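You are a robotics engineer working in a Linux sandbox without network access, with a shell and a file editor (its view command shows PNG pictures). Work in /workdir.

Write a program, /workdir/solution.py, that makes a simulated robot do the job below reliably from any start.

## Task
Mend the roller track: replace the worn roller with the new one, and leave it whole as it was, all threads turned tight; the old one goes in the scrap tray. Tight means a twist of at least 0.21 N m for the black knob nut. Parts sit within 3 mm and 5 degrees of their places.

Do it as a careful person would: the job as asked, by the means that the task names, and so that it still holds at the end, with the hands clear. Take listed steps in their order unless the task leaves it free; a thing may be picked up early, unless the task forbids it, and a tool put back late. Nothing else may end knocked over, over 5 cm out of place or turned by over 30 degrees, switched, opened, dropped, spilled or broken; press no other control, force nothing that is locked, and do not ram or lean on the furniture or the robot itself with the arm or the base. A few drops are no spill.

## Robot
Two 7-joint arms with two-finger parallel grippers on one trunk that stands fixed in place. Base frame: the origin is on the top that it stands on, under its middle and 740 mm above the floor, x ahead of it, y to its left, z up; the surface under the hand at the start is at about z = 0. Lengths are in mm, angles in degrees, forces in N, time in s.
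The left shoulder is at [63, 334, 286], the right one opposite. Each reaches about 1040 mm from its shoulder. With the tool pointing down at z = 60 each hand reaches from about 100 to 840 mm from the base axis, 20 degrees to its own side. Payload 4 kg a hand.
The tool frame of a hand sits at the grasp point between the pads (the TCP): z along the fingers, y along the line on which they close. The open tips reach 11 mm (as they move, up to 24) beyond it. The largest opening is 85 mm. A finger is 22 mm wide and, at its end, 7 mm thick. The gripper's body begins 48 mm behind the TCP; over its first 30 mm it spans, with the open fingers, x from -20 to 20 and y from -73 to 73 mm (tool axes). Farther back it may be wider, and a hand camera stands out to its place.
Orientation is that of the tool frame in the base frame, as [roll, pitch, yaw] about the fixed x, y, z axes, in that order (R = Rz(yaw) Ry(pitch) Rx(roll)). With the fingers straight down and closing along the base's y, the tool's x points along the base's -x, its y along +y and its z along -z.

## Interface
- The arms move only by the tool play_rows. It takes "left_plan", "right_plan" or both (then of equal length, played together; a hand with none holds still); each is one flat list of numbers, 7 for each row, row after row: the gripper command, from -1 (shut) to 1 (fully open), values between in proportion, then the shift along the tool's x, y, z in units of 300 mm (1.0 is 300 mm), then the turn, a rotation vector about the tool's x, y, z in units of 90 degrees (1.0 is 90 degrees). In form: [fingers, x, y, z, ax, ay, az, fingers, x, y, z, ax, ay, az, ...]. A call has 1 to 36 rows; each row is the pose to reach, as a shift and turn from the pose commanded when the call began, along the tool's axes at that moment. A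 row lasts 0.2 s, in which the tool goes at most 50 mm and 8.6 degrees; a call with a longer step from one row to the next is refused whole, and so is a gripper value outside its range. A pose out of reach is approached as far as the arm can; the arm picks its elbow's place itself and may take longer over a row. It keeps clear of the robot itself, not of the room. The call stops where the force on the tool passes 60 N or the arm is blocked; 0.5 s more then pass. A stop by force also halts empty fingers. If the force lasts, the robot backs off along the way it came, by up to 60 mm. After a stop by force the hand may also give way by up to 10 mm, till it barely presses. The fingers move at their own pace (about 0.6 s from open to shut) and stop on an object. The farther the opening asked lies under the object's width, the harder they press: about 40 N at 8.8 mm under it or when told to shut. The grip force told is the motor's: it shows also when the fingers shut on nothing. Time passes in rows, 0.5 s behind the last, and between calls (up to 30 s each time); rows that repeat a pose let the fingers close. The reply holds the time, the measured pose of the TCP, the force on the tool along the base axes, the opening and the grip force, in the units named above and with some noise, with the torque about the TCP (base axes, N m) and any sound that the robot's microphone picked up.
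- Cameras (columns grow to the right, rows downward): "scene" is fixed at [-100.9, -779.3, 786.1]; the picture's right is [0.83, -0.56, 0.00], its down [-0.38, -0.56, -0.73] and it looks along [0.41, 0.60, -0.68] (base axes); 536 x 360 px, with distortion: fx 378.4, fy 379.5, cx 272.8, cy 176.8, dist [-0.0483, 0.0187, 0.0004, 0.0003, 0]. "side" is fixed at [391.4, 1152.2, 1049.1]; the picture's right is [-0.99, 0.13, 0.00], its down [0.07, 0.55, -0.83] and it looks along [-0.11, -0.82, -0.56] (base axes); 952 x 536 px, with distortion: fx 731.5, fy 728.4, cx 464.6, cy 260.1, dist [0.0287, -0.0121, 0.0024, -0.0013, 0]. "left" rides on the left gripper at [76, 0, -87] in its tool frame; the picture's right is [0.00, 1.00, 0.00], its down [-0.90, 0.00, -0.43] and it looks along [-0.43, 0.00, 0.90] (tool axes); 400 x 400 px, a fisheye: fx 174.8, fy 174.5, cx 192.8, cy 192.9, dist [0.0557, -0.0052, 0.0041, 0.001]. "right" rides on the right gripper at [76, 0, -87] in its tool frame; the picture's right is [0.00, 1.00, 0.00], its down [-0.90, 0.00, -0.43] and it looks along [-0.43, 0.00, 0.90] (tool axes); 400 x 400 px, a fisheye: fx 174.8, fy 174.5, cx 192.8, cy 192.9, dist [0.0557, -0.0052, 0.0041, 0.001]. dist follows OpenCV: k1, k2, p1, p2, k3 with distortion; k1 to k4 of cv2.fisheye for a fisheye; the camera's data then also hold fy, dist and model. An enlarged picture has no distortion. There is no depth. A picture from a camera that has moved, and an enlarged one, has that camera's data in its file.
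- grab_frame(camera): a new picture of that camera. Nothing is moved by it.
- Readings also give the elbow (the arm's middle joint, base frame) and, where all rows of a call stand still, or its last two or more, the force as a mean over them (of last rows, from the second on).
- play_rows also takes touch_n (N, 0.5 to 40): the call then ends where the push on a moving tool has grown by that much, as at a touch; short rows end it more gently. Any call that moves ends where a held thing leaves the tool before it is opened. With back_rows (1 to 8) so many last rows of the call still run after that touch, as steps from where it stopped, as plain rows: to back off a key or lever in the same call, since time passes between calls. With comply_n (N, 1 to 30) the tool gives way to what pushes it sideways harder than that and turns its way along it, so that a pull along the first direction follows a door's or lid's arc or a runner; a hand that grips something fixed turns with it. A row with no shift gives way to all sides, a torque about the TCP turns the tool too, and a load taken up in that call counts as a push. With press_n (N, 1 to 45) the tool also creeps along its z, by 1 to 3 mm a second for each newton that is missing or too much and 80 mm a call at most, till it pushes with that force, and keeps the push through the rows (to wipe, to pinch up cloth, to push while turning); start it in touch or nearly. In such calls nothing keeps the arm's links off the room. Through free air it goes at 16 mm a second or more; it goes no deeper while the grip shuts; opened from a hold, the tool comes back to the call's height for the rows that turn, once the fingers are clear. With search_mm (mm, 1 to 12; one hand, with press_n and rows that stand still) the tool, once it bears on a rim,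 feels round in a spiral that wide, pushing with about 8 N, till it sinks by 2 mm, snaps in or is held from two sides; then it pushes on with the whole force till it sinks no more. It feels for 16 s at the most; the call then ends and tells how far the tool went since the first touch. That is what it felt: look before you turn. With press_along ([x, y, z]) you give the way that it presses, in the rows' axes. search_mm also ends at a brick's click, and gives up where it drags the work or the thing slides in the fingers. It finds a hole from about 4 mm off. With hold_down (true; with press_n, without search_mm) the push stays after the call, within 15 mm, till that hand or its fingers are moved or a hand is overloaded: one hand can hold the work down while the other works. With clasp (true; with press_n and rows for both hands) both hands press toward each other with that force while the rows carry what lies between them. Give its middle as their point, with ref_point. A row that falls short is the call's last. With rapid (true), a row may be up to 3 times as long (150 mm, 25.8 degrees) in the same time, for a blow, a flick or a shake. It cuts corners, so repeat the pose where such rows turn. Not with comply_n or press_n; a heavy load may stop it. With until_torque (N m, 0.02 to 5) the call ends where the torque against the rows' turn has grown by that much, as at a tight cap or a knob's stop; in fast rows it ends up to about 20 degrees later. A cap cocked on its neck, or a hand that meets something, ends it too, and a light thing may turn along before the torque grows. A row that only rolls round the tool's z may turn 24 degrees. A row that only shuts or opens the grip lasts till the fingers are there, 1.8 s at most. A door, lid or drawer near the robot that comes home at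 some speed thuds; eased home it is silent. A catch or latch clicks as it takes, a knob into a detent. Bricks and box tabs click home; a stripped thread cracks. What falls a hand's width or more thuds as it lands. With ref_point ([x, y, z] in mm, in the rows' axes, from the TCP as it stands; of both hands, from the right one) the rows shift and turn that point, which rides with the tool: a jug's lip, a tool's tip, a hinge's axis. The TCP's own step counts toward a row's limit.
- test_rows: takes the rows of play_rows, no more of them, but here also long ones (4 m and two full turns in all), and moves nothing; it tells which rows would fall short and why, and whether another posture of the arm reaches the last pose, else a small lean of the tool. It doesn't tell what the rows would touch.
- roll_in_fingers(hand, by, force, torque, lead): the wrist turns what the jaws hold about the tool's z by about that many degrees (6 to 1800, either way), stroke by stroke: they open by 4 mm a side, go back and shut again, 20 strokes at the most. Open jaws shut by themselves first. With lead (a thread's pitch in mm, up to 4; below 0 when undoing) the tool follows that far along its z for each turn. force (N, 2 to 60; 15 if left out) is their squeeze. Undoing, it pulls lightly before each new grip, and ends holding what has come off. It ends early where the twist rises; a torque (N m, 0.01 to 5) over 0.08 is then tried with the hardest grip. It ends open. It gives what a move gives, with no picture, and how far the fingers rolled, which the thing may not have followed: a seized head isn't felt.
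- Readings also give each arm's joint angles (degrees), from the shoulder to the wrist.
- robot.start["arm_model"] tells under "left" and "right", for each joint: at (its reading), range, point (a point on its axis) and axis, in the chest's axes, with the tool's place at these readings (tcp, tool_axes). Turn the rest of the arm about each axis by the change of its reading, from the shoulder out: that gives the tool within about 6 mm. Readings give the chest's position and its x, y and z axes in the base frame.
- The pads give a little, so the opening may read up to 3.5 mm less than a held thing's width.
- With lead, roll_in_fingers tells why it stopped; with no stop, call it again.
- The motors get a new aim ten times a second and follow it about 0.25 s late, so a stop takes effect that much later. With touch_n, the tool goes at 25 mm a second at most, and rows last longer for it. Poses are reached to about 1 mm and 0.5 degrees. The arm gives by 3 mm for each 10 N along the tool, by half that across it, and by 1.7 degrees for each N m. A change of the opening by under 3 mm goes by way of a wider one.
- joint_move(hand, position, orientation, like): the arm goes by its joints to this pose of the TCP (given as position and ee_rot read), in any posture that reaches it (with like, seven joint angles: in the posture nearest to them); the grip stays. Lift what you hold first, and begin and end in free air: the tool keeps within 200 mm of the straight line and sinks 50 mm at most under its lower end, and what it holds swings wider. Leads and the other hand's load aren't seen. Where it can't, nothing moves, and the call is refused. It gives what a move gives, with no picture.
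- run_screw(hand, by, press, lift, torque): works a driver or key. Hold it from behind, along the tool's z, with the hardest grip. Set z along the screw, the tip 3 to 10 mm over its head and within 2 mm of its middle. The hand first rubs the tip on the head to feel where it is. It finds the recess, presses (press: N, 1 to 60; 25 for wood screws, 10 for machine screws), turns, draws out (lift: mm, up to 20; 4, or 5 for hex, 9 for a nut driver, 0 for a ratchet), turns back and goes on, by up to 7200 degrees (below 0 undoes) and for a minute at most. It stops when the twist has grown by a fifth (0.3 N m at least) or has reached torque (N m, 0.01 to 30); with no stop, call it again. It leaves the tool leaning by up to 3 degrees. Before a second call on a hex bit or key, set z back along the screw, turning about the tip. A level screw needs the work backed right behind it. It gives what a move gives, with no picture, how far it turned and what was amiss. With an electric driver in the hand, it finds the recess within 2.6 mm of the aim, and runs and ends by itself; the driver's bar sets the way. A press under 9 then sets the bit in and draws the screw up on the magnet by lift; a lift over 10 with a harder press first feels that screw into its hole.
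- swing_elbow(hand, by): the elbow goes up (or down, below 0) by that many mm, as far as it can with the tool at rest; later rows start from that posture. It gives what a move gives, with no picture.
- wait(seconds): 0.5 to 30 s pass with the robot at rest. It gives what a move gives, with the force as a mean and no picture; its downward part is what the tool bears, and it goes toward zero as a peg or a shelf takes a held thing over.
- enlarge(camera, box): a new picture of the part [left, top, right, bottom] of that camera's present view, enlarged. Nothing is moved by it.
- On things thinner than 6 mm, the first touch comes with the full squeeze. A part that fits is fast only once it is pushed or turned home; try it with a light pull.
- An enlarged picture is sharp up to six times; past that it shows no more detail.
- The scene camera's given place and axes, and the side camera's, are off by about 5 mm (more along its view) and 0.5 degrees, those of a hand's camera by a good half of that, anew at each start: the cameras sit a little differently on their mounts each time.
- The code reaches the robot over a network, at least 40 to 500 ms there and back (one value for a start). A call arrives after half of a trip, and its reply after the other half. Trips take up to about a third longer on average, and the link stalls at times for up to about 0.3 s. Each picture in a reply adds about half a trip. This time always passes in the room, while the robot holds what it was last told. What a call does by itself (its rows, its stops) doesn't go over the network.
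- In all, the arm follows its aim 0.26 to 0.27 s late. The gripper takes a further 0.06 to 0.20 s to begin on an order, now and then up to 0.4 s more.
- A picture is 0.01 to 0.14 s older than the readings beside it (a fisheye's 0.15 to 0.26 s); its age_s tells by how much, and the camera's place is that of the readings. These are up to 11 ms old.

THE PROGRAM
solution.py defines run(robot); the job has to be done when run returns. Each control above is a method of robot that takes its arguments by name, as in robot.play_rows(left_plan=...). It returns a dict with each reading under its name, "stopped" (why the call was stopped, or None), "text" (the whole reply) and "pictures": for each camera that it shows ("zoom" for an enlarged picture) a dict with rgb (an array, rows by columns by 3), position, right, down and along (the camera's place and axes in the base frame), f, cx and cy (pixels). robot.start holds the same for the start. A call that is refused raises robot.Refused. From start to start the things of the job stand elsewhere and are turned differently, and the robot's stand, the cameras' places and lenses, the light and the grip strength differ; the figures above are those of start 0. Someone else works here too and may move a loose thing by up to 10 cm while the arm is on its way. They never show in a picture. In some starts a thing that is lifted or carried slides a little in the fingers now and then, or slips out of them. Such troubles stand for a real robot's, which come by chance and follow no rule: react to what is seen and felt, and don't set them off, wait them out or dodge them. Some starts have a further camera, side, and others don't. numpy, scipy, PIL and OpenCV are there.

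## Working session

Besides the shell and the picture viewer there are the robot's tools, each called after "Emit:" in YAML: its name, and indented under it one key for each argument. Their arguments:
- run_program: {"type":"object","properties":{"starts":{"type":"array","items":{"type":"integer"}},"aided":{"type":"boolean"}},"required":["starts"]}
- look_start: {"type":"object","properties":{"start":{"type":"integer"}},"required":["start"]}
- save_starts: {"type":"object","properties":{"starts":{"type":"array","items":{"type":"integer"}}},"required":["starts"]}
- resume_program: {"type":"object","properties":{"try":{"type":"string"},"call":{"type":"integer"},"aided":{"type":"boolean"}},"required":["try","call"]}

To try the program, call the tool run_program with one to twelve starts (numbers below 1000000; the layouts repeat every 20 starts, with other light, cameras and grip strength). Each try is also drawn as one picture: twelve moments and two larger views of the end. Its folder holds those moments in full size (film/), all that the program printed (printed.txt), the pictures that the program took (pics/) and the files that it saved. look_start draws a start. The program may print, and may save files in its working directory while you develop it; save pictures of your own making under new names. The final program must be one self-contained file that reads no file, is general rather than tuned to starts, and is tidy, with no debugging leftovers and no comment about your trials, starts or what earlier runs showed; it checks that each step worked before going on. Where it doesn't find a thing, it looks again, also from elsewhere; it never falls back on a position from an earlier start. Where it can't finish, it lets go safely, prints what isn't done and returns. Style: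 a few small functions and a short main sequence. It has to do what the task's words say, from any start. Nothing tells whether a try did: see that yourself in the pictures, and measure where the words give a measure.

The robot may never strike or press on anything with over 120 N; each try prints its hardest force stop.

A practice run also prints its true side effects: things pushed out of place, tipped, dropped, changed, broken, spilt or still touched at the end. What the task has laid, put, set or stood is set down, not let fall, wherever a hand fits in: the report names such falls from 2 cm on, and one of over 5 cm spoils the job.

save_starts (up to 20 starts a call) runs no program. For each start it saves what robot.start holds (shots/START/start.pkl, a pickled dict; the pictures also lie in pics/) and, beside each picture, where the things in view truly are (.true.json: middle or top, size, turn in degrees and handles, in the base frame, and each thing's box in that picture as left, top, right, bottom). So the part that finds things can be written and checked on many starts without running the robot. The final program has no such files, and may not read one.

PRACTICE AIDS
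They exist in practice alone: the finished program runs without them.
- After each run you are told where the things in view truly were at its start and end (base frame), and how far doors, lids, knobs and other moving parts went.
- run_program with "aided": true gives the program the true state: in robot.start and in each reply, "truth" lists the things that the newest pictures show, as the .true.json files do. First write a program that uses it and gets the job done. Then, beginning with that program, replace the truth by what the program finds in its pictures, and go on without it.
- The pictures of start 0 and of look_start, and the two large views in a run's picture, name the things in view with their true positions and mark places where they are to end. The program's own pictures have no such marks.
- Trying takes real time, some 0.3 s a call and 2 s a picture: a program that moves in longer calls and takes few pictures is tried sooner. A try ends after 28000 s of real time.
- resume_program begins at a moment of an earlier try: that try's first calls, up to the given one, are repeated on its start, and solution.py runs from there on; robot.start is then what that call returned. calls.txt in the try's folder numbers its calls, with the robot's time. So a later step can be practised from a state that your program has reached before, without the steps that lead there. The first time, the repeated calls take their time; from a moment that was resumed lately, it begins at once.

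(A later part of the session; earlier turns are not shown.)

```bash
cd /workdir/dev; cat src/a_geometry.py src/b_vision.py
```

```text
"""Mend the roller track: knobs and rails off, worn roller into the tray, new roller in, rails and knobs back on.

Lengths are in mm and angles in degrees. A pose is a 4 x 4 matrix in the base frame. A part's own frame sits at
its middle, with x along its length and z up.
"""
import itertools
from contextlib import suppress
from dataclasses import dataclass
from typing import Callable

import cv2
import numpy as np
from scipy.optimize import least_squares
from scipy.spatial.transform import Rotation


class Unfinished(Exception):
    """A step could not be done."""


# ---------------------------------------------------------------- geometry

inverse = np.linalg.inv


def frame(position=(0, 0, 0), yaw=0.0, pitch=0.0, roll=0.0):
    pose = np.eye(4)
    pose[:3, :3] = Rotation.from_euler("ZYX", [yaw, pitch, roll], degrees=True).as_matrix()
    pose[:3, 3] = position
    return pose


def motion(vector):
    """The pose given by a shift and a rotation vector."""
    pose = np.eye(4)
    pose[:3, :3] = Rotation.from_rotvec(vector[3:], degrees=True).as_matrix()
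    pose[:3, 3] = vector[:3]
    return pose


def vector_of(pose):
    return np.r_[pose[:3, 3], Rotation.from_matrix(pose[:3, :3]).as_rotvec(degrees=True)]


def apply(pose, points):
    return np.asarray(points, float) @ pose[:3, :3].T + pose[:3, 3]


def raised(pose, height):
    return frame((0, 0, height)) @ pose


def at_least(pose, z):
    return raised(pose, max(z - pose[2, 3], 0))


def yaw_of(pose):
    return np.degrees(np.arctan2(pose[..., 1, 0], pose[..., 0, 0]))


def levelled(pose):
    return frame(pose[:3, 3], yaw_of(pose))


def distance(a, b):
    return np.linalg.norm(a[:3, 3] - b[:3, 3])


def mismatch(a, b):
    """How far two poses are apart, with a degree counting as a millimetre."""
    return np.linalg.norm(vector_of(inverse(a) @ b))


def wrap(angle):
    return (angle + 180) % 360 - 180


def steps(first, last, step):
    """Even steps, none longer than step, that lead from first to last."""
    return np.linspace(first, last, int(abs(last - first) / step) + 2)[1:]


def box(length, width, height):
    return np.array(list(itertools.product((-0.5, 0.5), repeat=3))) * (length, width, height)


def ring(diameter):
    turns = np.linspace(0, 2 * np.pi, 24, endpoint=False)
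    return np.c_[np.cos(turns), np.sin(turns), 0 * turns] * diameter / 2


# ---------------------------------------------------------------- the things, as drawn on the leaflet

def ramp(value, zero, one):
    return np.clip((value - zero) / (one - zero), 0, 1)


def chroma(rgb):
    """Log ratios of red and of blue to green, which hardly change with the light."""
    light = np.log(rgb + 4.0)
    return light[..., 0] - light[..., 1], light[..., 2] - light[..., 1]


def yellow(rgb):
    r, b = chroma(rgb)
    return ramp(b, -0.22, -0.42) * ramp(r, 0.55, 0.4)


def blue(rgb):
    return ramp(chroma(rgb)[1], 0.32, 0.45)


def red(rgb):
    r, b = chroma(rgb)
    return ramp(r, 0.25, 0.4) * ramp(b, -0.5, -0.35)


def dull(rgb):
    r, b = chroma(rgb)
    return ramp(r, -0.28, -0.16) * ramp(r, 0.5, 0.3) * ramp(abs(b), 0.4, 0.28) * ramp(rgb.max(axis=-1), 150, 110)


@dataclass(eq=False)
class Kind:
    size: tuple
    colour: Callable
    solids: list                # corner points of the convex pieces that show in the kind's colour
    holes: tuple = ()           # middles of the holes in its top
    levels: tuple = ()          # heights at which to look for it: on the table, upside down, in or on the track
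    depth: float = 0.0          # how far below its middle the fingertips reach when they grip it


RAIL_Y, RAIL_Z, KNOB_Z, ROLLER_Z, TRACK_TOP, HOLE = 68.0, 54.0, 69.5, 36.0, 78.0, 7.2
THREAD = 6.0            # how far a knob stands above its seat where its thread begins; the pitch is 1 mm
SLOTS = np.arange(-125, 126, 50)
TRACK = Kind((320, 154, 16), yellow, [box(320, 18, 16) + (0, y, 0) for y in (-RAIL_Y, RAIL_Y)],
             [(x, y, 8) for x in (-100, 100) for y in (-RAIL_Y, RAIL_Y)])
RAIL = Kind((320, 18, 16), yellow, [box(320, 18, 16)], [(-100, 0, 8), (100, 0, 8)], (8, RAIL_Z), depth=4)
KNOB = Kind((28, 28, 15), dull, [ring(28) + (0, 0, 7.5)], [(0, 0, 7.5)], (7.5, 2, KNOB_Z + THREAD / 2), depth=5)
ROLLER = Kind((141, 28, 28), blue, [np.vstack([ring(27.7)[:, ::-1] + (x, 0, 0) for x in (-57, 57)])], (),
              (14, 28, ROLLER_Z, 56), depth=8)
WORN = Kind(ROLLER.size, dull, ROLLER.solids, (), (14, 18), depth=8)
TRAY = Kind((180, 110, 35), red, [box(180, 110, 0) + (0, 0, 17.5)], (), (17.5,))


# ---------------------------------------------------------------- seeing

SURE = 0.33             # the share of an outline that must be borne out for a thing to count as seen
LYING, ASKEW, HELD = (10, 10, 0, 0, 0, 10), (10, 10, 10, 0, 5, 10), (12, 0.5, 2, 0, 5, 0.5)     # spreads for fit
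CELL = 4
GRID = np.dstack(np.meshgrid(np.arange(-200.0, 800, CELL), np.arange(-1100.0, 1100, CELL), indexing="ij"))


def grid_at(z):
    return np.dstack([GRID, np.full(GRID.shape[:2], z)])


class View:
    """A picture with its camera."""

    def __init__(self, picture, correction=np.eye(4), gap=0.0):
        self.lens, self.rgb, self.gap = picture, picture["rgb"].astype(np.float32), gap
        axes = Rotation.from_matrix(np.column_stack([picture[axis] for axis in ("right", "down", "along")]))
        self.pose = motion(np.r_[picture["position"], axes.as_rotvec(degrees=True)]) @ correction

    def project(self, points):
        """Pixels of points in the base frame, and whether the camera has a free view that way."""
        x, y, z = np.moveaxis(apply(inverse(self.pose), points), -1, 0)
        k, off_axis = self.lens["dist"], np.hypot(x, y) + 1e-9
        angle = np.arctan2(off_axis, z)
        if self.lens.get("model") == "fisheye":
            x, y = np.array([x, y]) * angle * np.polyval([*k[::-1], 1], angle ** 2) / off_axis
            gripper = (y > 0.04) & (abs(x) < 0.3 + 1.2 * y)
            between_fingers = (y < 0.48) & (abs(x) < self.gap / 330)
            seen = (angle < 1.05) & (between_fingers | ~gripper)
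        else:
            z = np.maximum(z, 1.0)
            x, y = np.array([x, y]) * np.polyval([k[1], k[0], 1], (off_axis / z) ** 2) / z
            seen = angle < 0.75
        pixels = np.stack([self.lens["cx"] + self.lens["f"] * x, self.lens["cy"] + self.lens["fy"] * y], axis=-1)
        return pixels, seen & ((pixels > 1) & (pixels < np.array(self.rgb.shape[1::-1]) - 2)).all(axis=-1)

    def sample(self, pixels):
        return cv2.remap(self.rgb, pixels.astype(np.float32), None, cv2.INTER_LINEAR)

    def from_above(self, z):
        """The colours on the table's grid at height z, and the cells that the picture shows."""
        pixels, seen = self.project(grid_at(z))
        return self.sample(pixels), seen


def outline(view, kind, pose):
    """Points along a thing's silhouette and holes, the way it runs there and whether it is a hole's rim."""
    loops, points, ways, rims = [], [], [], []
    for solid in kind.solids:
        rays = apply(pose, solid) - view.pose[:3, 3]
        flat = rays[:, :2] / np.maximum(-rays[:, 2:], 1.0)
        loops.append((solid[cv2.convexHull(flat.astype(np.float32), returnPoints=False).ravel()], False))
    for corners, rim in loops + [(ring(HOLE)[::-2] + hole, True) for hole in kind.holes]:
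        for a, b in zip(corners, np.roll(corners, -1, axis=0)):
            way, count = (b - a) / np.linalg.norm(b - a), int(np.clip(np.linalg.norm(b - a) / 2, 1, 40))
            if abs(way[0]) > 0.9 or a[2] + b[2] > -6 or pose[2, 3] > 70:     # else a support may hide this end
                points += [a + (b - a) * (k + 0.5) / count for k in range(count)]
                ways += [way] * count
                rims += [rim] * count
    return np.array(points), np.array(ways), np.array(rims)


def edges(view, kind, pose, reach):
    """Looks across the expected outline, reach pixels each way, for the place where the thing's colour ends.

    Gives the outline's points in view, their normals in the picture, the pixels found, whether one was found, and
    whether the outline runs across the thing there.
    """
    points, ways, rims = outline(view, kind, pose)
    pixels, seen = view.project(apply(pose, points))
    normals = (view.project(apply(pose, points + 0.5 * ways))[0] - pixels)[:, ::-1] * (-1, 1)
    normals /= np.linalg.norm(normals, axis=1, keepdims=True) + 1e-9
    steps = np.arange(-reach - 2, reach + 2.1, 0.5)
    profile = view.sample(pixels[:, None] + steps[:, None] * normals[:, None])
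    inside, light = kind.colour(profile), profile.sum(axis=2) + 1
    slope = np.linalg.norm(profile[:, 5:-3] - profile[:, 3:-5], axis=2)
    darker = ramp(light[:, 8:] / light[:, :-8], 0.9, 0.7) * rims[:, None]
    gate, steps = inside[:, :-8] * np.maximum(1 - inside[:, 8:], darker), steps[4:-4]
    peak = steps[np.argmax(slope * gate * np.exp(-(steps / reach) ** 2), axis=1)]
    near = np.abs(steps - peak[:, None]) <= 1.5
    weights = slope ** 2 * near + 1e-6
    pixels += normals * ((weights * steps).sum(axis=1) / weights.sum(axis=1))[:, None]
    found, across = (gate * near).max(axis=1) > 0.4, abs(ways[:, 0]) < 0.7
    return [column[seen] for column in (points, normals, pixels, found, across)]


def fit(views, kind, pose, spread, mount_spread=(0,) * 6):
    """Lays a thing's outline onto the pictures.

    The spreads tell how far the thing's pose and the camera's mounting may be off (shift, then turn). Gives the
    pose, the correction to the camera, and the share of the outline that the pictures bear out, along the thing or
    across it, whichever is less.
    """
    spreads = np.r_[spread, mount_spread] * np.repeat((1, kind is not KNOB, 1, 1), 3)
    free, values = spreads > 0, np.zeros(np.count_nonzero(spreads))
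    cameras = [view.pose for view in views]

    def settle(values):
        change = np.zeros(12)
        change[free] = values * spreads[free]
        for view, camera in zip(views, cameras):
            view.pose = camera @ motion(change[6:])
        return pose @ motion(change[:6]), motion(change[6:])

    def misfit(values):
        placed = settle(values)[0]
        return np.concatenate([((view.project(apply(placed, points))[0] - pixels) * normals).sum(axis=1) * found
                               for view, (points, normals, pixels, found, _) in zip(views, matches)])

    def softened(values):
        errors = misfit(values)
        return np.r_[errors / (1 + (errors * 8 / reach) ** 2) ** 0.3, values]

    for reach in (12, 12, 8, 5, 3, 3):
        matches = [edges(view, kind, settle(values)[0], reach) for view in views]
        values = least_squares(softened, values, max_nfev=12).x
    found, across = (np.concatenate([match[k] for match in matches]) for k in (3, 4))
    good = found & (np.abs(misfit(values)) < 1.2)
    return (*settle(values), min(good[group].sum() / max(group.sum(), 6) for group in (across, ~across)))


def candidates(views, kind, z):
    """Level poses at height z where the pictures show a patch of the kind's colour and shape, best first."""
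    layers = [view.from_above(z + np.vstack(kind.solids)[:, 2].mean()) for view in views]
    votes, voters = np.sum([(kind.colour(rgb) * seen, seen) for rgb, seen in layers], axis=0)
    evidence = np.float32(votes / np.maximum(voters, 1))
    yaws, scores, half = np.arange(0, 1 if kind is KNOB else 180, 4), [], int(kind.size[0] / CELL / 1.6) + 8
    for yaw in yaws:
        shape = np.zeros((2 * half + 1,) * 2, np.uint8)
        for solid in kind.solids:
            corners = (apply(frame(yaw=yaw), solid)[:, 1::-1] / CELL + half) * 16
            cv2.fillConvexPoly(shape, cv2.convexHull(corners.astype(np.int32)), 1, shift=4)
        core, rim = cv2.erode(shape, None), cv2.dilate(shape, None, iterations=4) - cv2.dilate(shape, None)
        scores.append(cv2.filter2D(evidence, -1, core / core.sum() - 1.5 * rim / rim.sum()))
    best, turn = np.max(scores, axis=0), np.argmax(scores, axis=0)
    peaks = np.argwhere((best == cv2.dilate(best, np.ones((9, 9)))) & (best > 0.2))
    return [frame((*GRID[i, j], z), yaws[turn[i, j]]) for i, j in sorted(peaks, key=lambda p: -best[tuple(p)])]
```

```bash
cd /workdir/dev; cat src/c_room.py src/d_arm.py
```

```text
class Room:
    """What a set of pictures tells about the table: how high things stand on it, and where a loose thing lies."""

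    def __init__(self, views, track):
        self.views, self.track, self.widened = views, track, {}
        along, across, _ = np.moveaxis(apply(inverse(track), grid_at(0)), -1, 0)
        layers = [(np.dstack(chroma(rgb)), seen) for rgb, seen in (view.from_above(0) for view in views)]
        in_front = (abs(along) < 400) & (across < -85) & (across > -200)
        mat = np.median(np.vstack([tint[seen & in_front] for tint, seen in layers]), axis=0)
        bare = [seen & (np.linalg.norm(tint - mat, axis=2) < 0.4 * np.linalg.norm(mat)) for tint, seen in layers]
        bare = cv2.medianBlur(np.uint8(np.any(bare, axis=0)), 3)
        patches = cv2.connectedComponents(bare)[1]
        table = np.uint8(np.isin(patches, patches[in_front & (bare > 0)]))
        table = cv2.morphologyEx(table, cv2.MORPH_OPEN, np.ones((17, 17)), borderValue=0)   # a blue post is no mat
        cv2.rectangle(table, cv2.boundingRect(table), 1, cv2.FILLED)
        leaflet = cv2.morphologyEx((1 - bare) * (across > 95), cv2.MORPH_OPEN, np.ones((25, 25)))
        front = np.min(across[(leaflet > 0) & (abs(along) < 230)], initial=150)
        x, y = np.moveaxis(GRID, -1, 0)
        self.top = np.max([np.where(table, np.where(bare, -50, 55), 600),      # a wall or shelf may stand beside it
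                           np.where((abs(along) < 165) & (abs(across) < 82), TRACK_TOP, -50),
                           np.where(leaflet, np.minimum(1.4 * (across - front) + 10, 270), -50),
                           np.where((x < 82) & (abs(y) < 35), 105, -50),                        # the robot's bracket,
                           np.where(np.hypot(x, y) < 52, 400, -50),                             # its pole
                           np.where(np.hypot(x - 60, abs(y) - 330) < 50, 400, -50)], axis=0)    # and its arms' feet

    def height(self, points, radius):
        """The top of the highest thing within radius of each point."""
        size = 2 * round(radius / CELL) + 1
        if size not in self.widened:
            disc = cv2.getStructuringElement(cv2.MORPH_ELLIPSE, (size, size))
            self.widened[size] = cv2.dilate(self.top.astype(np.float32), disc)
        cells = np.clip(np.round((points[..., :2] - GRID[0, 0]) / CELL).astype(int), 0, np.array(self.top.shape) - 1)
        return self.widened[size][cells[..., 0], cells[..., 1]]

    def clear(self, poses, balls, margin):
        """For each pose, whether the balls that ride with it stay above all things within margin of them."""
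        poses = np.asarray(poses)
        middles = [poses[:, :3] @ np.r_[ball[:3], 1] for ball in balls]
        return np.all([middle[:, 2] - radius > self.height(middle, radius + margin)
                       for middle, radius in zip(middles, balls[:, 3])], axis=0)

    def change(self, earlier, points):
        """For each row of points, how much its look differs from that in earlier pictures from the same places."""
        total, count = 0, 1e-6
        for old in earlier:
            new = min(self.views, key=lambda view: distance(view.pose, old.pose))
            (pixels, seen), (pixels_now, _) = old.project(points), new.project(points)
            change = abs(np.log((new.sample(pixels_now) + 10) / (old.sample(pixels) + 10))).mean(axis=2)
            total, count = total + (np.minimum(change, 0.3) * seen).sum(axis=1), count + seen.sum(axis=1)
        return total / count

    def locate(self, kind, last, others, views, least):
        """The pose of a thing that was last seen at last, if at all, and is none of the others; or None."""
        def possible(pose):
            hidden = kind.colour is dull and (abs(apply(inverse(self.track), pose[:3, 3])[:2]) < (160, 56)).all()
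            taken = any(np.hypot(*(pose - other)[:2, 3]) < 20 for other in others)
            return self.height(pose[:3, 3], 0) < 100 and not hidden and not taken

        def rated(guess, spread=LYING, doubt=0.0):
            pose, _, support = fit(views, kind, guess, spread)
            if last is not None:
                doubt += max(np.hypot(*(pose - last)[:2, 3]) - 110, 0) / 500
            return (support - doubt) * possible(pose), pose

        found = [(0, None) if last is None else rated(last)]
        for level in kind.levels if found[0][0] < 0.7 else ():
            guesses = [guess for guess in filter(possible, candidates(views, kind, level))
                       if kind is RAIL or (level > 30) == (self.height(guess[:3, 3], 0) == TRACK_TOP)]
            found += [rated(guess) for guess in guesses[:4]] + [rated(guess, ASKEW, 0.2) for guess in guesses[:1]]
        rating, pose = max(found, key=lambda entry: entry[0])
        if rating < least:
            return None
        turn = 0 if last is None else wrap(yaw_of(last) - yaw_of(pose))
        return at_least(pose, kind.levels[0]) @ frame(yaw=turn if kind is KNOB else 180 * (abs(turn) > 90))


# ---------------------------------------------------------------- the arm

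DOWN = frame(roll=180)
WRIST = np.array([0, 0, -310, 1.0])
OPEN, SHUT = 38.0, 0.0
HAND = np.array([(0, -23, 13, 11), (0, 23, 13, 11), (0, -33, -22, 16), (0, 33, -22, 16), (0, -36, -62, 20),
                 (0, 36, -62, 20), (76, 0, -90, 22), (-58, 0, -95, 24), (0, 0, -120, 46), (0, 0, -200, 46),
                 (0, 0, -300, 60)], float)     # balls (x, y, z, radius) that fill the hand and the wrist


class Arm:
    """One arm. Rows count from the pose last commanded, which no reading tells, so it is followed here as aim."""

    def __init__(self, robot, side):
        self.robot, self.side, self.reading = robot, side, robot.start
        self.shoulder = np.array([60, 330 if side == "left" else -330, 285.0])
        self.aim, self.checks, self.opening = self.pose, 1, OPEN
        self.correction = np.eye(4)

    def read(self, name):
        return np.array(self.reading[f"{self.side}_{name}"], float)

    @property
    def pose(self):
        return frame(self.read("position"), *self.read("ee_rot")[::-1])

    def look(self):
        picture = self.robot.grab_frame(camera=self.side)["pictures"][self.side]
        return View(picture, self.correction, self.read("finger_gap"))

    def holds(self, kind):
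        return -5 < self.read("finger_gap") - kind.size[1] < 2.5

    def twist(self, centre):
        """The torque against tightening, about the upright axis through centre."""
        lever = (self.read("position") - centre) / 1000
        return (self.read("ft_torque") + np.cross(lever, self.read("contact_force")))[2]

    # ---- reach

    def azimuth(self, point):
        return np.degrees(np.arctan2(point[..., 1] - self.shoulder[1], point[..., 0] - self.shoulder[0]))

    def comfortable(self, poses):
        """For each pose, whether the elbow and the last joint stay well inside their ranges."""
        poses = np.asarray(poses)
        wrists = poses[..., :3, :] @ WRIST
        span = np.linalg.norm(wrists - self.shoulder, axis=-1)
        return (span > 248) & (span < 715) & (abs(wrap(yaw_of(poses) - self.azimuth(wrists))) < 150)

    def reaches(self, *legs):
        """Asks the robot whether it can follow these lists of poses, one after the other."""
        poses = [pose for leg in legs for pose in leg[::-(len(leg) * len(legs) // 36 + 1)][::-1]]
        return "every row is in reach" in self.robot.test_rows(**self.plan(poses, [OPEN] * 36))["text"]

    def lifted(self, pose, z):
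        """The pose at height z or above, drawn toward the shoulder if it would be out of reach up there."""
        pose = at_least(pose, z)
        x, y, up = pose[:3] @ WRIST - self.shoulder
        excess = min(np.sqrt(max(714 ** 2 - up ** 2, 0)) / np.hypot(x, y) - 1, 0)
        return frame((x * excess, y * excess, 0)) @ pose

    # ---- ways

    def coordinates(self, pose):
        """Position, heading, lean and tilt, with the heading counted the way the last joint can turn."""
        angles = Rotation.from_matrix((pose @ DOWN)[:3, :3]).as_euler("ZYX", degrees=True)
        outward = self.azimuth(pose[:3] @ WRIST)
        return np.r_[pose[:3, 3], outward + wrap(angles[0] - outward), angles[1:]]

    def way(self, start, goal, step=35, bend=0, turning=(0, 1)):
        """Poses, one for each row, from start to goal: bent round the shoulder, and turning over a part of the way."""
        a, b, share = self.coordinates(start), self.coordinates(goal), np.linspace(0, 1, 51)
        path = a + (b - a) * np.repeat([share, ramp(share, *turning)], 3, axis=0).T
        plane = (path[:, :2] - self.shoulder[:2]) @ (1, 1j)
        detour = bend * (plane[0] * (plane[-1] / plane[0]) ** share - plane)
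        path[:, :2] += np.c_[detour.real, detour.imag]
        moves = np.diff(path, axis=0, prepend=path[:1])
        rows = np.cumsum(np.maximum(np.linalg.norm(moves[:, :3], axis=1) / step, abs(moves[:, 3:]).sum(axis=1) / 8))
        path = np.transpose([np.interp(steps(0, rows[-1], 1), rows, column) for column in path.T])
        poses = np.tile(np.eye(4), (len(path), 1, 1))
        poses[:, :3, :3] = Rotation.from_euler("ZYX", path[:, 3:], degrees=True).as_matrix()
        poses[:, :3, 3] = path[:, :3]
        return list(poses @ DOWN)

    def arch(self, start, goal, z, bend=1, turning=(0, 1), allowed=len):
        """A way that goes across at height z or above; None if that part of it is not allowed."""
        ends = [self.lifted(pose, z) for pose in (start, goal)]
        across = self.way(*ends, 30, bend, turning)
        return self.way(start, ends[0]) + across + self.way(ends[1], goal) if allowed(across) else None

    # ---- moving

    def plan(self, poses, openings):
        rows, turn = [], np.zeros(3)
        for pose, opening in zip(poses, openings):
            shift, short = np.split(vector_of(inverse(self.aim) @ pose), 2)
            long = short * (1 - 360 / max(np.linalg.norm(short), 1e-6))
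            turn = min(short, long, key=lambda option: np.linalg.norm(option - turn))
            rows.append([opening / 42.5 - 1, *shift / 300, *turn / 90])
        return {f"{self.side}_plan": np.round(rows, 6).ravel().tolist()}

    def follow(self, poses, openings=None, **options):
        """Plays the poses as rows. Gives False if something stopped the arm."""
        openings = openings or [self.opening] * len(poses)
        for k in range(0, len(poses), 36):
            self.reading = self.robot.play_rows(**self.plan(poses[k:k + 36], openings[k:]), **options)
            self.aim, self.opening = poses[k:k + 36][-1], openings[k:k + 36][-1]
            short = mismatch(self.aim, self.pose) > (2 if "out of reach" in self.reading["text"] else 10)
            if self.reading["stopped"] or "press_n" in options or short:
                self.aim, self.checks = self.pose, 1
                return False
        return True

    def glide(self, poses):
        """Follows poses through free air, and lets the reading at the end trim the aim."""
        if not self.follow(poses + poses[-1:]):
            raise Unfinished("the arm did not get where it was sent")
        self.checks = min(self.checks + 1, 6)
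        self.aim = self.aim @ motion(vector_of(inverse(self.aim) @ self.pose) / self.checks)

    def move(self, goal, step=35):
        self.glide(self.way(self.aim, goal, step))

    def feel(self, goal, force, step=5):
        """Moves slowly and stops at a touch. Gives False if there was one."""
        return self.follow(self.way(self.aim, goal, step), touch_n=force)

    def press(self, poses, force, **options):
        """Plays the poses while pushing straight down."""
        self.follow(poses, press_n=force, press_along=(-self.aim[2, :3]).tolist(), **options)

    def fingers(self, opening):
        self.follow([self.aim], [opening])

    def take_posture(self, pose):
        """Goes by the joints to a high pose, with the elbow up. Gives False if the robot finds no way."""
        sign = 1 if self.side == "right" else -1
        outward, heading = self.azimuth(pose[:3] @ WRIST), self.coordinates(pose)[3]
        try:
            self.reading = self.robot.joint_move(
                hand=self.side, position=pose[:3, 3].tolist(),
                orientation=Rotation.from_matrix(pose[:3, :3]).as_euler("xyz", degrees=True).tolist(),
                like=[sign * outward, 10, 0, 95, 0, 75, sign * (heading - outward)])
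        except self.robot.Refused:
            return False
        self.aim, self.checks = (self.pose, 1) if distance(pose, self.pose) > 3 else (pose, 6)
        return True

    def travel(self, pose):
        """Takes the empty hand up and across to a high pose, or as near as it gets.

        It goes by the joints, since in rows the elbow drifts aside till the first joint is at its end.
        """
        if self.aim[2, 3] < pose[2, 3] - 10:
            self.follow(self.way(self.aim, self.lifted(self.aim, pose[2, 3])))
        if not self.take_posture(pose):
            self.follow(self.way(self.aim, pose, bend=1))
            self.take_posture(pose)
```

```bash
cd /workdir/dev; cat src/e_job.py
```

```text
# ---------------------------------------------------------------- handling the parts

CARRY_Z = 100.0         # the height of a carried part's middle: just above the knobs
TRAVEL_Z = 320.0        # the height at which the empty hand goes across: above the leaflet
TIGHT = 0.36            # N m; safely above the 0.21 asked for


@dataclass(eq=False)
class Part:
    name: str
    kind: Kind
    home: np.ndarray = None     # its place in the track
    pose: np.ndarray = None     # where it was last seen or put
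    seated: bool = False        # whether it is in its place; for a knob, on its stud
    wedged: bool = False        # whether it has fallen between two rollers
    turns: float = 0.0          # how many degrees a knob is unscrewed


def grip(kind, heading=0.0, lean=0.0, offset=0.0):
    """The tool's pose in a part's frame: the camera toward heading, the wrist leaning that way."""
    slant = np.sin(np.radians(lean))
    tips = frame((offset - 10 * slant, 0, 11 * abs(slant) - kind.depth), pitch=lean)
    return frame(yaw=heading) @ tips @ frame((0, 0, 23.5)) @ DOWN


def holds_for(kind):
    """Ways to hold a part, with what each costs: upright and in the middle is best."""
    if kind is KNOB:
        ways = itertools.product((0,), (0, 15, 25, 32), (0,))
    elif kind is RAIL:
        ways = itertools.product((0, 180), (0, 15, 25, 32, 37), (0, 50, 100, 145))
    else:
        ways = itertools.product((0,), (0, 12, 20, -12), (0,))
    return [(6 * abs(lean) + 4 * offset, grip(kind, heading, lean, offset)) for heading, lean, offset in ways]


def alike(kind, pose):
    """Poses in which a part looks the same as in this one, with what each costs. A rail keeps its way round."""
    if kind is KNOB:
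        return [(0, pose @ frame(yaw=yaw)) for yaw in range(0, 360, 30)]
    if kind is RAIL:
        return [(0, pose)]
    return [(10 * abs(roll), pose @ frame(yaw=yaw, roll=roll)) for yaw in (0, 180) for roll in (0, -20, 20)]


def balls(kind, hold):
    """Balls in the tool's frame that fill the hand and the part in it."""
    length, width, _ = kind.size
    spine = np.outer(np.linspace(-1, 1, length // 20), ((length - width) / 2, 0, 0))
    return np.vstack([HAND, np.c_[apply(inverse(hold), spine), np.full(len(spine), width / 2)]])


def above(pose, hold):
    """The tool's pose at carrying height over a part's pose."""
    return raised(pose, max(CARRY_Z - pose[2, 3], 12)) @ hold


def effort(source, target):
    return distance(source, target) + abs(wrap(yaw_of(source) - yaw_of(target)))


class Bench:
    """The working arm, and what it knows of the things on the table."""

    def __init__(self, arm, track):
        self.arm, self.track, self.room, self.earlier, self.parts = arm, track, None, [], []
        self.held, self.hold, self.mishaps, self.dice = None, None, [], np.random.default_rng(0)
        self.troubles = (Unfinished, arm.robot.Refused)

    # ---- getting about

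    def route(self, start, goal, shape=HAND, heights=(0, 180, 300)):
        """A way for the hand that is in reach and keeps clear of things, or None."""
        def allowed(poses):
            return self.arm.comfortable(poses).all() and self.room.clear(poses, shape, 8).all()

        ways = itertools.product(heights, (0, 1, 2), ((0, 1), (0, 0.2), (0.4, 0.6), (0.8, 1)))
        return next(filter(None, (self.arm.arch(start, goal, *way, allowed) for way in ways)), None)

    def way_to(self, goal):
        return self.route(self.arm.aim, goal) or self.arm.arch(self.arm.aim, goal, 300)

    def approach(self, pose, *legs):
        """Takes the hand, if empty, high over a pose. Gives whether it can go down to it and on along the legs."""
        if not self.held:
            self.arm.travel(self.arm.lifted(pose, TRAVEL_Z))
        return self.arm.reaches(self.way_to(raised(pose, 30)) + [pose], *legs)

    def viewpoint(self, along, across, turn=0.0, z=TRAVEL_Z):
        """An upright pose over a point given in the track's frame, drawn into the arm's easy reach."""
        offset = (apply(self.track, (along, across, 0)) - self.arm.shoulder)[:2]
        offset *= np.clip(np.linalg.norm(offset), 215, 590) / np.linalg.norm(offset)
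        position = np.r_[self.arm.shoulder[:2] + offset, z]
        return frame(position, self.arm.azimuth(position) + turn) @ DOWN

    def view_from(self, *spot):
        self.arm.travel(self.viewpoint(*spot))
        return self.arm.look()

    # ---- looking

    def calibrate(self, z):
        """Finds the track exactly, and with it how the hand's camera really sits. Gives the slots, worn one first."""
        views = [self.view_from(0, -15)]
        self.track = find_track(views, self.track)
        for turn in (-90, 90, 0):
            self.arm.glide(self.arm.arch(self.arm.aim, self.viewpoint(0, -15, turn, z), 0))
            views.append(self.arm.look())
        track, correction, support = fit(views, TRACK, self.track, (20, 20, 0.3, 0, 0, 5), (4, 4, 4, 0.4, 0.4, 0.4))
        slots = [track @ frame((x, 0, ROLLER_Z - RAIL_Z), 90) for x in SLOTS]
        blues = [share_of(blue, views, apply(slot, np.linspace((-45, 0, 12), (45, 0, 12), 20))) for slot in slots]
        if support < 0.5 or not min(blues) < 0.35 < 0.5 < sorted(blues)[1]:
            return None
        self.track, self.arm.correction = track, correction
        return [slots[k] for k in np.argsort(blues)]

    def survey(self, wide=False):
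        """Looks over the table, from nearby or also from farther out, and maps what stands on it."""
        spots = [(-270, -40), (0, -20), (270, -40)]
        if wide:
            spots += [(420, -120, -70), (120, 40, 80), (-120, 40, -80), (-420, -120, 70)]
        if apply(inverse(self.track), self.arm.aim[:3, 3])[0] > 0:
            spots.reverse()
        self.room = Room([self.view_from(*spot) for spot in spots], self.track)

    def locate(self, part, views, least=SURE):
        others = [other.pose for other in self.parts if other.kind is part.kind and other is not part]
        return self.room.locate(part.kind, part.pose, others, views, least)

    def search_gaps(self, kind):
        """The pose of a knob or roller that has fallen between two rollers, where it shows only as a change."""
        z, across, top = (43, range(-44, 45, 2), ring(24) + (0, 0, 6)) if kind is KNOB else (
            55, [0], np.linspace((-45, 0, 13), (45, 0, 13), 24))
        poses = [self.track @ frame((x, y, z - RAIL_Z), 90) for x in SLOTS[1:] - 25 for y in across]
        changes = self.room.change(self.earlier, np.array([apply(pose, top) for pose in poses]))
        return poses[np.argmax(changes)] if np.max(changes) > 0.2 else None

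    def find(self, part):
        """Finds a loose thing in the last survey's pictures, or else in a wider survey's."""
        pose, part.wedged = self.locate(part, self.room.views, 0.45), False
        if pose is None and part.kind in (KNOB, ROLLER):
            pose = self.search_gaps(part.kind)
            part.wedged = pose is not None
        if pose is None:
            self.survey(wide=True)
            pose = self.locate(part, self.room.views)
        if pose is None and part.kind is WORN:          # it does not show in its slot, so the fingers feel for it
            pose = part.home
        if pose is None:
            raise Unfinished(f"the {part.name} was not found")
        part.seated = part.home is not None and distance(pose, part.home) < (9 if part.kind is KNOB else 3)
        part.pose = part.home if part.seated else pose

    def measure(self, kind, guess, spread, within):
        """Fits a thing in a new picture from where the hand is. Gives its pose, or None if it is not near guess."""
        pose, _, support = fit([self.arm.look()], kind, guess, spread)
        return pose if support > SURE and distance(pose, guess) < within else None

    # ---- planning

    def free_spots(self, kind, source, hold):
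        """Some poses on the bare table for a part held in this way, with what each costs."""
        spots = grid_at(kind.size[2] / 2)[::3, ::3].reshape(-1, 3)
        spots = spots[(apply(inverse(self.track), spots)[:, 1] < RAIL_Y + 10) & (self.room.height(spots, 16) < 0)]
        for yaw in range(0, 360, 45 if kind is KNOB else 90):
            poses = np.tile(frame(yaw=yaw_of(self.track) + yaw), (len(spots), 1, 1))
            poses[:, :3, 3] = spots
            poses = poses[self.arm.comfortable(poses @ hold)]
            room = np.sum([self.room.clear(poses @ hold, balls(kind, hold), margin) for margin in (8, 22, 40)], axis=0)
            reach = np.linalg.norm(poses[:, :2, 3] - self.arm.shoulder[:2], axis=1)
            fees = np.array([np.inf, 450, 120, 0])[room] + 2 * np.maximum(abs(reach - 400) - 140, 0)
            if kind is KNOB:        # best in line with its rail, so as not to be carried over the rollers
                fees += 1.5 * abs((poses[:, :3, 3] - source[:3, 3]) @ self.track[:3, 1])
            costs = fees + np.linalg.norm(poses[:, :3, 3] - source[:3, 3], axis=1)
            for _ in range(6):
                if np.isfinite(costs).any():
                    best = np.argmin(costs)
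                    yield fees[best], poses[best]
                    costs[np.linalg.norm(poses[:, :3, 3] - poses[best, :3, 3], axis=1) < 70] = np.inf

    def fits(self, pose):
        """Whether the arm can take this pose at a part, with the hand's body clear of the tall things about."""
        return self.arm.comfortable([pose, raised(pose, 30)]).all() and self.room.clear([raised(pose, 25)], HAND[4:], 0)

    def awkwardness(self, pose):
        """What a pose of the hand costs: for a twisted wrist, a finger by the track's wall, a past failure."""
        twisted = abs(wrap(yaw_of(pose) - self.arm.azimuth(pose[:3, 3])))
        cramped = pose[2, 3] < 40 and TRACK_TOP in self.room.height(apply(pose, [(0, -26, 20), (0, 26, 20)]), 14)
        failures = sum(np.linalg.norm((pose - mishap)[:2] @ (40, 0, -60, 1)) < 25 for mishap in self.mishaps)
        return twisted / 2 + 1000 * cramped + 400 * failures + self.dice.uniform(0, 40 * len(self.mishaps))

    def reckon(self, priced, hold):
        """Those of a part's poses that the hand can take with this hold, with their full costs."""
        return [(cost + self.awkwardness(pose @ hold), pose) for cost, pose in priced if self.fits(pose @ hold)]

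    def choose(self, part, place=None):
        """The plainest way to take a part to a place or a free spot: its pose as gripped, the hold and the target."""
        arm, kind, options = self.arm, part.kind, []
        poses = alike(kind, part.pose)[3::6] if kind is KNOB and part.wedged else alike(kind, part.pose)
        for cost, hold in [(0, self.hold)] if self.held else holds_for(kind):
            sources = [(0, arm.aim @ inverse(hold))] if self.held else self.reckon(poses, hold)
            if sources:
                targets = self.free_spots(kind, part.pose, hold) if place is None else alike(kind, place)
                options += [(cost + extra + fee + effort(source, target), source, hold, target)
                            for fee, target in self.reckon(targets, hold) for extra, source in sources]
        options.sort(key=lambda option: option[0])
        for heights in ((0,), (180, 300)):
            routes = ((option, self.route(above(*option[1:3]), above(option[3], option[2]), balls(kind, option[2]),
                                          heights)) for option in options)
            for (_, source, hold, target), poses in itertools.islice(filter(lambda entry: entry[1], routes), 30):
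                if self.approach(source @ hold, poses + [target @ hold]):
                    return source, hold, target
        raise Unfinished(f"there is no way to move the {part.name}")

    # ---- picking up and setting down

    def check_grip(self, part):
        if not self.arm.holds(part.kind):
            part.seated = False
            raise Unfinished(f"the {part.name} is not in the fingers")

    def grasp(self, part, pick):
        """Goes down onto a part and shuts the fingers on it."""
        self.arm.opening = part.kind.size[1] + 10
        self.arm.feel(pick, force=6)
        if distance(self.arm.pose, pick) < (7 if part.wedged else 3.5):
            self.arm.fingers(SHUT)
        self.check_grip(part)

    def lift(self, part, hold):
        start = self.arm.aim
        if not (self.arm.feel(above(start @ inverse(hold), hold), force=20) and self.arm.holds(part.kind)):
            if self.arm.holds(part.kind):
                self.arm.feel(start, force=20)
            raise Unfinished(f"the {part.name} did not come up")
        self.held, self.hold, part.seated = part, hold, False

    def pick_up(self, part, place=None):
        """Grips and lifts a part in a way that suits where it is to go. Gives its pose there."""
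        source, hold, target = self.choose(part, place)
        self.arm.glide(self.way_to(above(source, hold)))
        by_sight = not (part.wedged or part.seated and part.kind.colour is dull)
        if by_sight:
            seen = self.locate(part, [self.arm.look()])
            if seen is None or distance(seen, part.pose) > 25:
                part.seated = False
                raise Unfinished(f"the {part.name} is no longer where it was")
            source, part.pose = seen @ inverse(part.pose) @ source, seen
            self.arm.move(above(source, hold))
        self.grasp(part, source @ hold)
        if part.kind is RAIL and self.arm.read("finger_gap") < 17:
            self.roll_over()
            raise Unfinished(f"the {part.name} lay on its side")
        if by_sight and part.kind in (RAIL, ROLLER) and self.measure(part.kind, source, HELD, within=6) is None:
            part.seated = False
            raise Unfinished(f"the {part.name} is not gripped where it should be")
        self.lift(part, inverse(source) @ self.arm.aim)
        return target

    def carry(self, target):
        arm, goal = self.arm, above(target, self.hold)
        arm.glide(self.route(arm.aim, goal, balls(self.held.kind, self.hold)) or arm.arch(arm.aim, goal, 0))

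    def lower(self, target, snug):
        """Lowers the held part till it rests, feeling for the hole if it is to fit. Gives whether it got down."""
        arm, goal = self.arm, target @ self.hold
        arm.move(above(target, self.hold))
        arm.feel(raised(goal, -5), force=4, step=3)
        for searches in range(3):
            self.check_grip(self.held)
            if (arm.pose - goal)[2, 3] < (4 if snug else 12):       # the part may have slid down in the fingers
                return True
            if snug and searches < 2:
                arm.press([arm.aim] * 3, 8, search_mm=4)
        arm.feel(above(target, self.hold), force=20)
        return False

    def allow_for_slide(self, least):
        """Looks how the held part lies in the fingers, and goes by that if it is off by more than least."""
        kind, expected = self.held.kind, self.arm.pose @ inverse(self.hold)
        seen = self.measure(kind, expected, (3, 3, 3, 0, 0, 0) if kind is KNOB else HELD, within=25)
        if seen is not None and mismatch(expected, seen) > least:
            self.hold = inverse(seen) @ self.arm.pose

    def deliver(self, target, snug=False):
        """Carries the held part to target and sets it down. Gives how far below the target it came to rest."""
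        part = self.held
        self.carry(target)
        for least in (2, 0):
            self.check_grip(part)
            if snug:
                self.allow_for_slide(least)
            if self.lower(target, snug):
                self.let_go()
                sunk, part.pose = (target - part.pose)[2, 3], levelled(target)
                return sunk
        raise Unfinished(f"the {part.name} does not go down into its place")

    def lay_aside(self):
        self.deliver(self.choose(self.held)[2])

    def let_go(self):
        if self.held:
            self.held.pose, self.held = levelled(self.arm.pose @ inverse(self.hold)), None
        self.arm.fingers(OPEN)
        self.arm.follow(self.arm.way(self.arm.aim, at_least(self.arm.aim, 125), step=20))

    def recover(self):
        """Sets down whatever is in the hand, on a free spot or else right below, and takes the hand up."""
        for left in (3, 2, 1, 0):
            self.mishaps.append(self.arm.pose)
            if not (self.held and self.arm.holds(self.held.kind)):
                break
            with suppress(*self.troubles):
                if left:
                    return self.lay_aside()
                self.arm.feel(raised(self.arm.aim, 20 - self.arm.aim[2, 3]), force=4, step=3)
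        self.let_go()

    # ---- righting what has fallen

    def roll_over(self):
        """Rolls the gripped rail from its side onto its face, by dragging the shut fingertips over its upper edge."""
        arm, edge = self.arm, self.arm.aim @ frame((0, 10, 0))
        arm.fingers(OPEN)
        arm.move(raised(arm.aim, 30))
        arm.fingers(SHUT)
        arm.move(raised(edge, 30))
        arm.feel(edge, force=2, step=3)
        arm.press(arm.way(arm.aim, arm.aim @ frame((0, 25, 0)), step=1), 3)

    def turn_over(self, knob):
        """Sets a knob that is upside down on the far rail, tips it onto its rim and from there onto its hub."""
        arm, (first, last) = self.arm, (frame(pitch=lean) @ frame((0, 0, 18.5)) @ DOWN for lean in (45, -45))
        spots = [self.track @ frame((x, RAIL_Y, KNOB_Z - RAIL_Z), yaw) for x in (-65, 65) for yaw in (0, 180)]
        spot = min(spots, key=lambda spot: np.linalg.norm(spot[:3, 3] - arm.shoulder) + self.awkwardness(spot @ first))
        self.deliver(self.pick_up(knob, spot))
        for source, target in itertools.permutations((spot, raised(spot, 6.5))):
            arm.travel(at_least(spot @ DOWN, TRAVEL_Z))
            arm.glide(self.way_to(above(source, first)))
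            self.grasp(knob, source @ first)
            self.lift(knob, last)
            self.deliver(target)

    # ---- turning the knobs

    def round_stud(self, knob, lean, angles):
        """Poses of the hand on a knob at its present height, turned by these angles from facing outward."""
        centre = knob.home[:3, 3] + (0, 0, np.clip(knob.turns / 360, 0, THREAD))
        return [frame(centre) @ grip(KNOB, self.arm.azimuth(centre) + angle, lean) for angle in angles]

    def take_hold(self, knob, side):
        """Grips a knob at one side of a stroke, with the least lean that leaves room. Gives lean and half stroke."""
        for lean in (0, 10, 15, 20, 25, 30, 35):
            angles = np.arange(-140, 141, 10)
            awkward = angles[~self.arm.comfortable(self.round_stud(knob, lean, angles))]
            half = min([*(abs(awkward) - 10), 70 if lean else 140])
            stroke = self.round_stud(knob, lean, np.linspace(side * half, -side * half, 15))
            if half >= 60 and self.approach(stroke[0], stroke):
                self.arm.glide(self.way_to(raised(stroke[0], CARRY_Z - KNOB_Z)))
                self.grasp(knob, stroke[0])
                return lean, half
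        raise Unfinished(f"the {knob.name} is out of reach")

    def regrip(self, knob, lean, angle):
        """Opens the fingers at the end of a stroke and grips the knob again at its beginning."""
        back = self.round_stud(knob, lean, [angle, *steps(angle, -angle, 8.4 if lean else 23.5), -angle, -angle])
        self.arm.follow([self.arm.aim, *back], [OPEN] * len(back) + [SHUT])
        self.check_grip(knob)

    def unscrew(self, knob):
        """Turns a knob, stroke by stroke, till a light pull lifts it."""
        lean, half = self.take_hold(knob, -1)
        while knob.turns < 2 * 360 * THREAD:
            stroke = self.round_stud(knob, lean, steps(-half, half, 8.4 if lean else 23.5))
            pulled = self.arm.follow(stroke + [raised(stroke[-1], 5)] * 2)
            knob.turns += 2 * half
            if pulled and (self.arm.aim - self.arm.pose)[2, 3] < 2 and self.arm.holds(KNOB):
                knob.turns = 360 * THREAD
                return self.lift(knob, grip(KNOB, lean=lean))
            self.regrip(knob, lean, half)
        raise Unfinished(f"the {knob.name} does not come off")

    def run_down(self, knob):
        """Turns a knob down: swiftly while it runs free, in small steps once it resists. Gives whether it is tight."""
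        arm, centre, twists = self.arm, knob.home[:3, 3], []
        lean, half = self.take_hold(knob, 1)
        while knob.turns > -720:
            if twists or not arm.follow(self.round_stud(knob, lean, steps(half, -half, 8.4)), until_torque=0.3):
                for angle in steps(wrap(yaw_of(arm.aim) - arm.azimuth(centre)), -half, 5):
                    arm.follow(self.round_stud(knob, lean, [angle]))
                    twists.append(arm.twist(centre))
                    if sum(twists[-3:]) > 3 * TIGHT or sum(twists[-24:]) > 24 * TIGHT / 3:      # or the fingers slip
                        knob.turns -= half - angle
                        return True
                twists = twists if np.mean(twists[-6:]) > 0.08 else []
            knob.turns -= 2 * half
            self.regrip(knob, lean, -half)
        return False

    # ---- the steps of the job

    def take_off(self, part):
        """Moves a part from the track to a free spot on the table."""
        if part.kind is KNOB and part.seated:
            self.unscrew(part)
            self.lay_aside()
        elif part.pose[2, 3] > 12:
            self.deliver(self.pick_up(part))

    def scrap(self, worn, tray):
        """Lays the worn roller in the tray, and checks that the tray is still round it."""
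        self.find(tray)
        if inside(worn.pose, tray.pose):
            return
        spot = inverse(tray.pose) @ self.pick_up(worn, tray.pose)
        self.carry(tray.pose @ spot)
        seen = self.locate(tray, [self.arm.look()], 0.45)
        if seen is not None and distance(seen, tray.pose) > 8:
            tray.pose = seen
        self.deliver(tray.pose @ spot)
        if not inside(worn.pose, self.locate(tray, [self.arm.look()])):
            raise Unfinished(f"the {worn.name} is not in the tray")

    def put_in(self, part):
        """Seats a rail or the new roller in the track, and checks that it lies there."""
        if not part.seated:
            self.deliver(self.pick_up(part, part.home), snug=True)
            if self.measure(part.kind, part.home, LYING, within=3) is None:
                raise Unfinished(f"the {part.name} is not seen in its place")
            part.seated = True

    def screw_on(self, knob):
        """Sets a knob on its stud and tightens it. If it jams early or never grips, it comes off again."""
        if not knob.seated:
            sunk = self.deliver(self.pick_up(knob, raised(knob.home, THREAD)), snug=True)
            knob.seated = True
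            if sunk > 3.3:                  # upside down, it slides over the thread
                knob.pose = knob.home
                self.turn_over(knob)
                raise Unfinished(f"the {knob.name} was upside down")
        tight = self.run_down(knob)
        self.let_go()
        if not tight or knob.turns > 360:
            self.take_off(knob)
            raise Unfinished(f"the {knob.name} does not run down its thread")

    def do(self, step, part, *more):
        """Does a step after a new look at the table, and starts it over if it goes wrong."""
        self.mishaps = []
        for tries in range(10):
            try:
                self.survey(wide=tries > 1)
                self.earlier = self.earlier if tries else self.room.views
                if not part.seated:
                    self.find(part)
                if part.wedged or part.kind is KNOB and not part.seated and part.pose[2, 3] > 12:
                    self.take_off(part)
                else:
                    return step(part, *more)
            except self.troubles as trouble:
                print(f"Trouble: {trouble}.")
                self.recover()
        raise Unfinished("a step went wrong again and again")


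# ---------------------------------------------------------------- the job

def share_of(colour, views, points):
    """How much of these points shows in a colour, over all pictures that see them."""
    shares = [colour(view.sample(pixels[None]))[0][seen] for view in views for pixels, seen in [view.project(points)]]
    return np.concatenate([*shares, [0.5]]).mean()


def inside(pose, tray):
    return tray is not None and (abs(apply(inverse(tray), pose[:3, 3])) < (70, 45, 12)).all()


def find_track(views, known=None):
    """The track's rough pose, with its y away from the robot; the one known so far if the pictures show none."""
    for pose in candidates(views, TRACK, RAIL_Z + 4)[:1]:
        return raised(pose, -4) @ frame(yaw=0 if pose[:2, 1] @ pose[:2, 3] > 0 else 180)
    return known


def set_up(robot):
    """Finds the track, parks the arm that is farther from it and gives the other one's bench."""
    arms = [Arm(robot, side) for side in ("left", "right")]
    track = find_track([View(picture) for picture in robot.start["pictures"].values()])
    for arm in arms:
        if track is None:
            arm.travel(frame((330, 0.7 * arm.shoulder[1], 420)) @ DOWN)
            track = find_track([arm.look(), View(robot.grab_frame(camera="scene")["pictures"]["scene"])])
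    if track is None:
        raise Unfinished("the track was not found")
    arm, idle = sorted(arms, key=lambda arm: abs(arm.shoulder[1] - track[1, 3]))
    side = np.sign(idle.shoulder[1])
    idle.travel(frame((160, 680 * side, 400), 75 * side) @ DOWN)
    bench = Bench(arm, track)
    arm.travel(bench.viewpoint(0, -15, z=380))
    return bench


def list_steps(bench):
    """Takes stock of the track's parts. Gives the steps of the job: what each does, how, and to what."""
    slots = bench.calibrate(150) or bench.calibrate(190) or bench.calibrate(230)
    if not slots:
        raise Unfinished("the rails and the worn roller could not be made out")
    sides = (("near", -RAIL_Y), ("far", RAIL_Y))
    knobs = [Part(f"{name} knob", KNOB, bench.track @ frame((0, y, KNOB_Z - RAIL_Z))) for name, y in sides]
    rails = [Part(f"{name} rail", RAIL, bench.track @ frame((0, y, 0))) for name, y in sides]
    worn = Part("worn roller", WORN, slots[0])
    bench.parts = [*knobs, *rails, worn, *(Part("roller", ROLLER, slot) for slot in slots[1:])]
    for part in bench.parts:
        part.pose, part.seated = part.home, True
    new, tray = Part("new roller", ROLLER, slots[0]), Part("scrap tray", TRAY)
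    bench.survey()
    bench.find(new)
    bench.find(tray)
    return [*((bench.take_off, part) for part in knobs + rails),
            (bench.scrap, worn, tray),
            *((bench.put_in, part) for part in [new, *rails[::-1]]),
            *((bench.screw_on, knob) for knob in knobs[::-1])]


def run(robot):
    todo = None
    try:
        bench = set_up(robot)
        todo = list_steps(bench)
        while todo:
            bench.do(*todo[0])
            todo.pop(0)
        bench.arm.move(bench.arm.lifted(bench.arm.aim, 250))
    except (Unfinished, robot.Refused) as trouble:
        left = [f"{step.__name__.replace('_', ' ')} the {part.name}" for step, part, *_ in todo or ()]
        print(f"Stopped, as {trouble}. Not done: {'the whole job' if todo is None else ', '.join(left) or 'nothing'}.")
```

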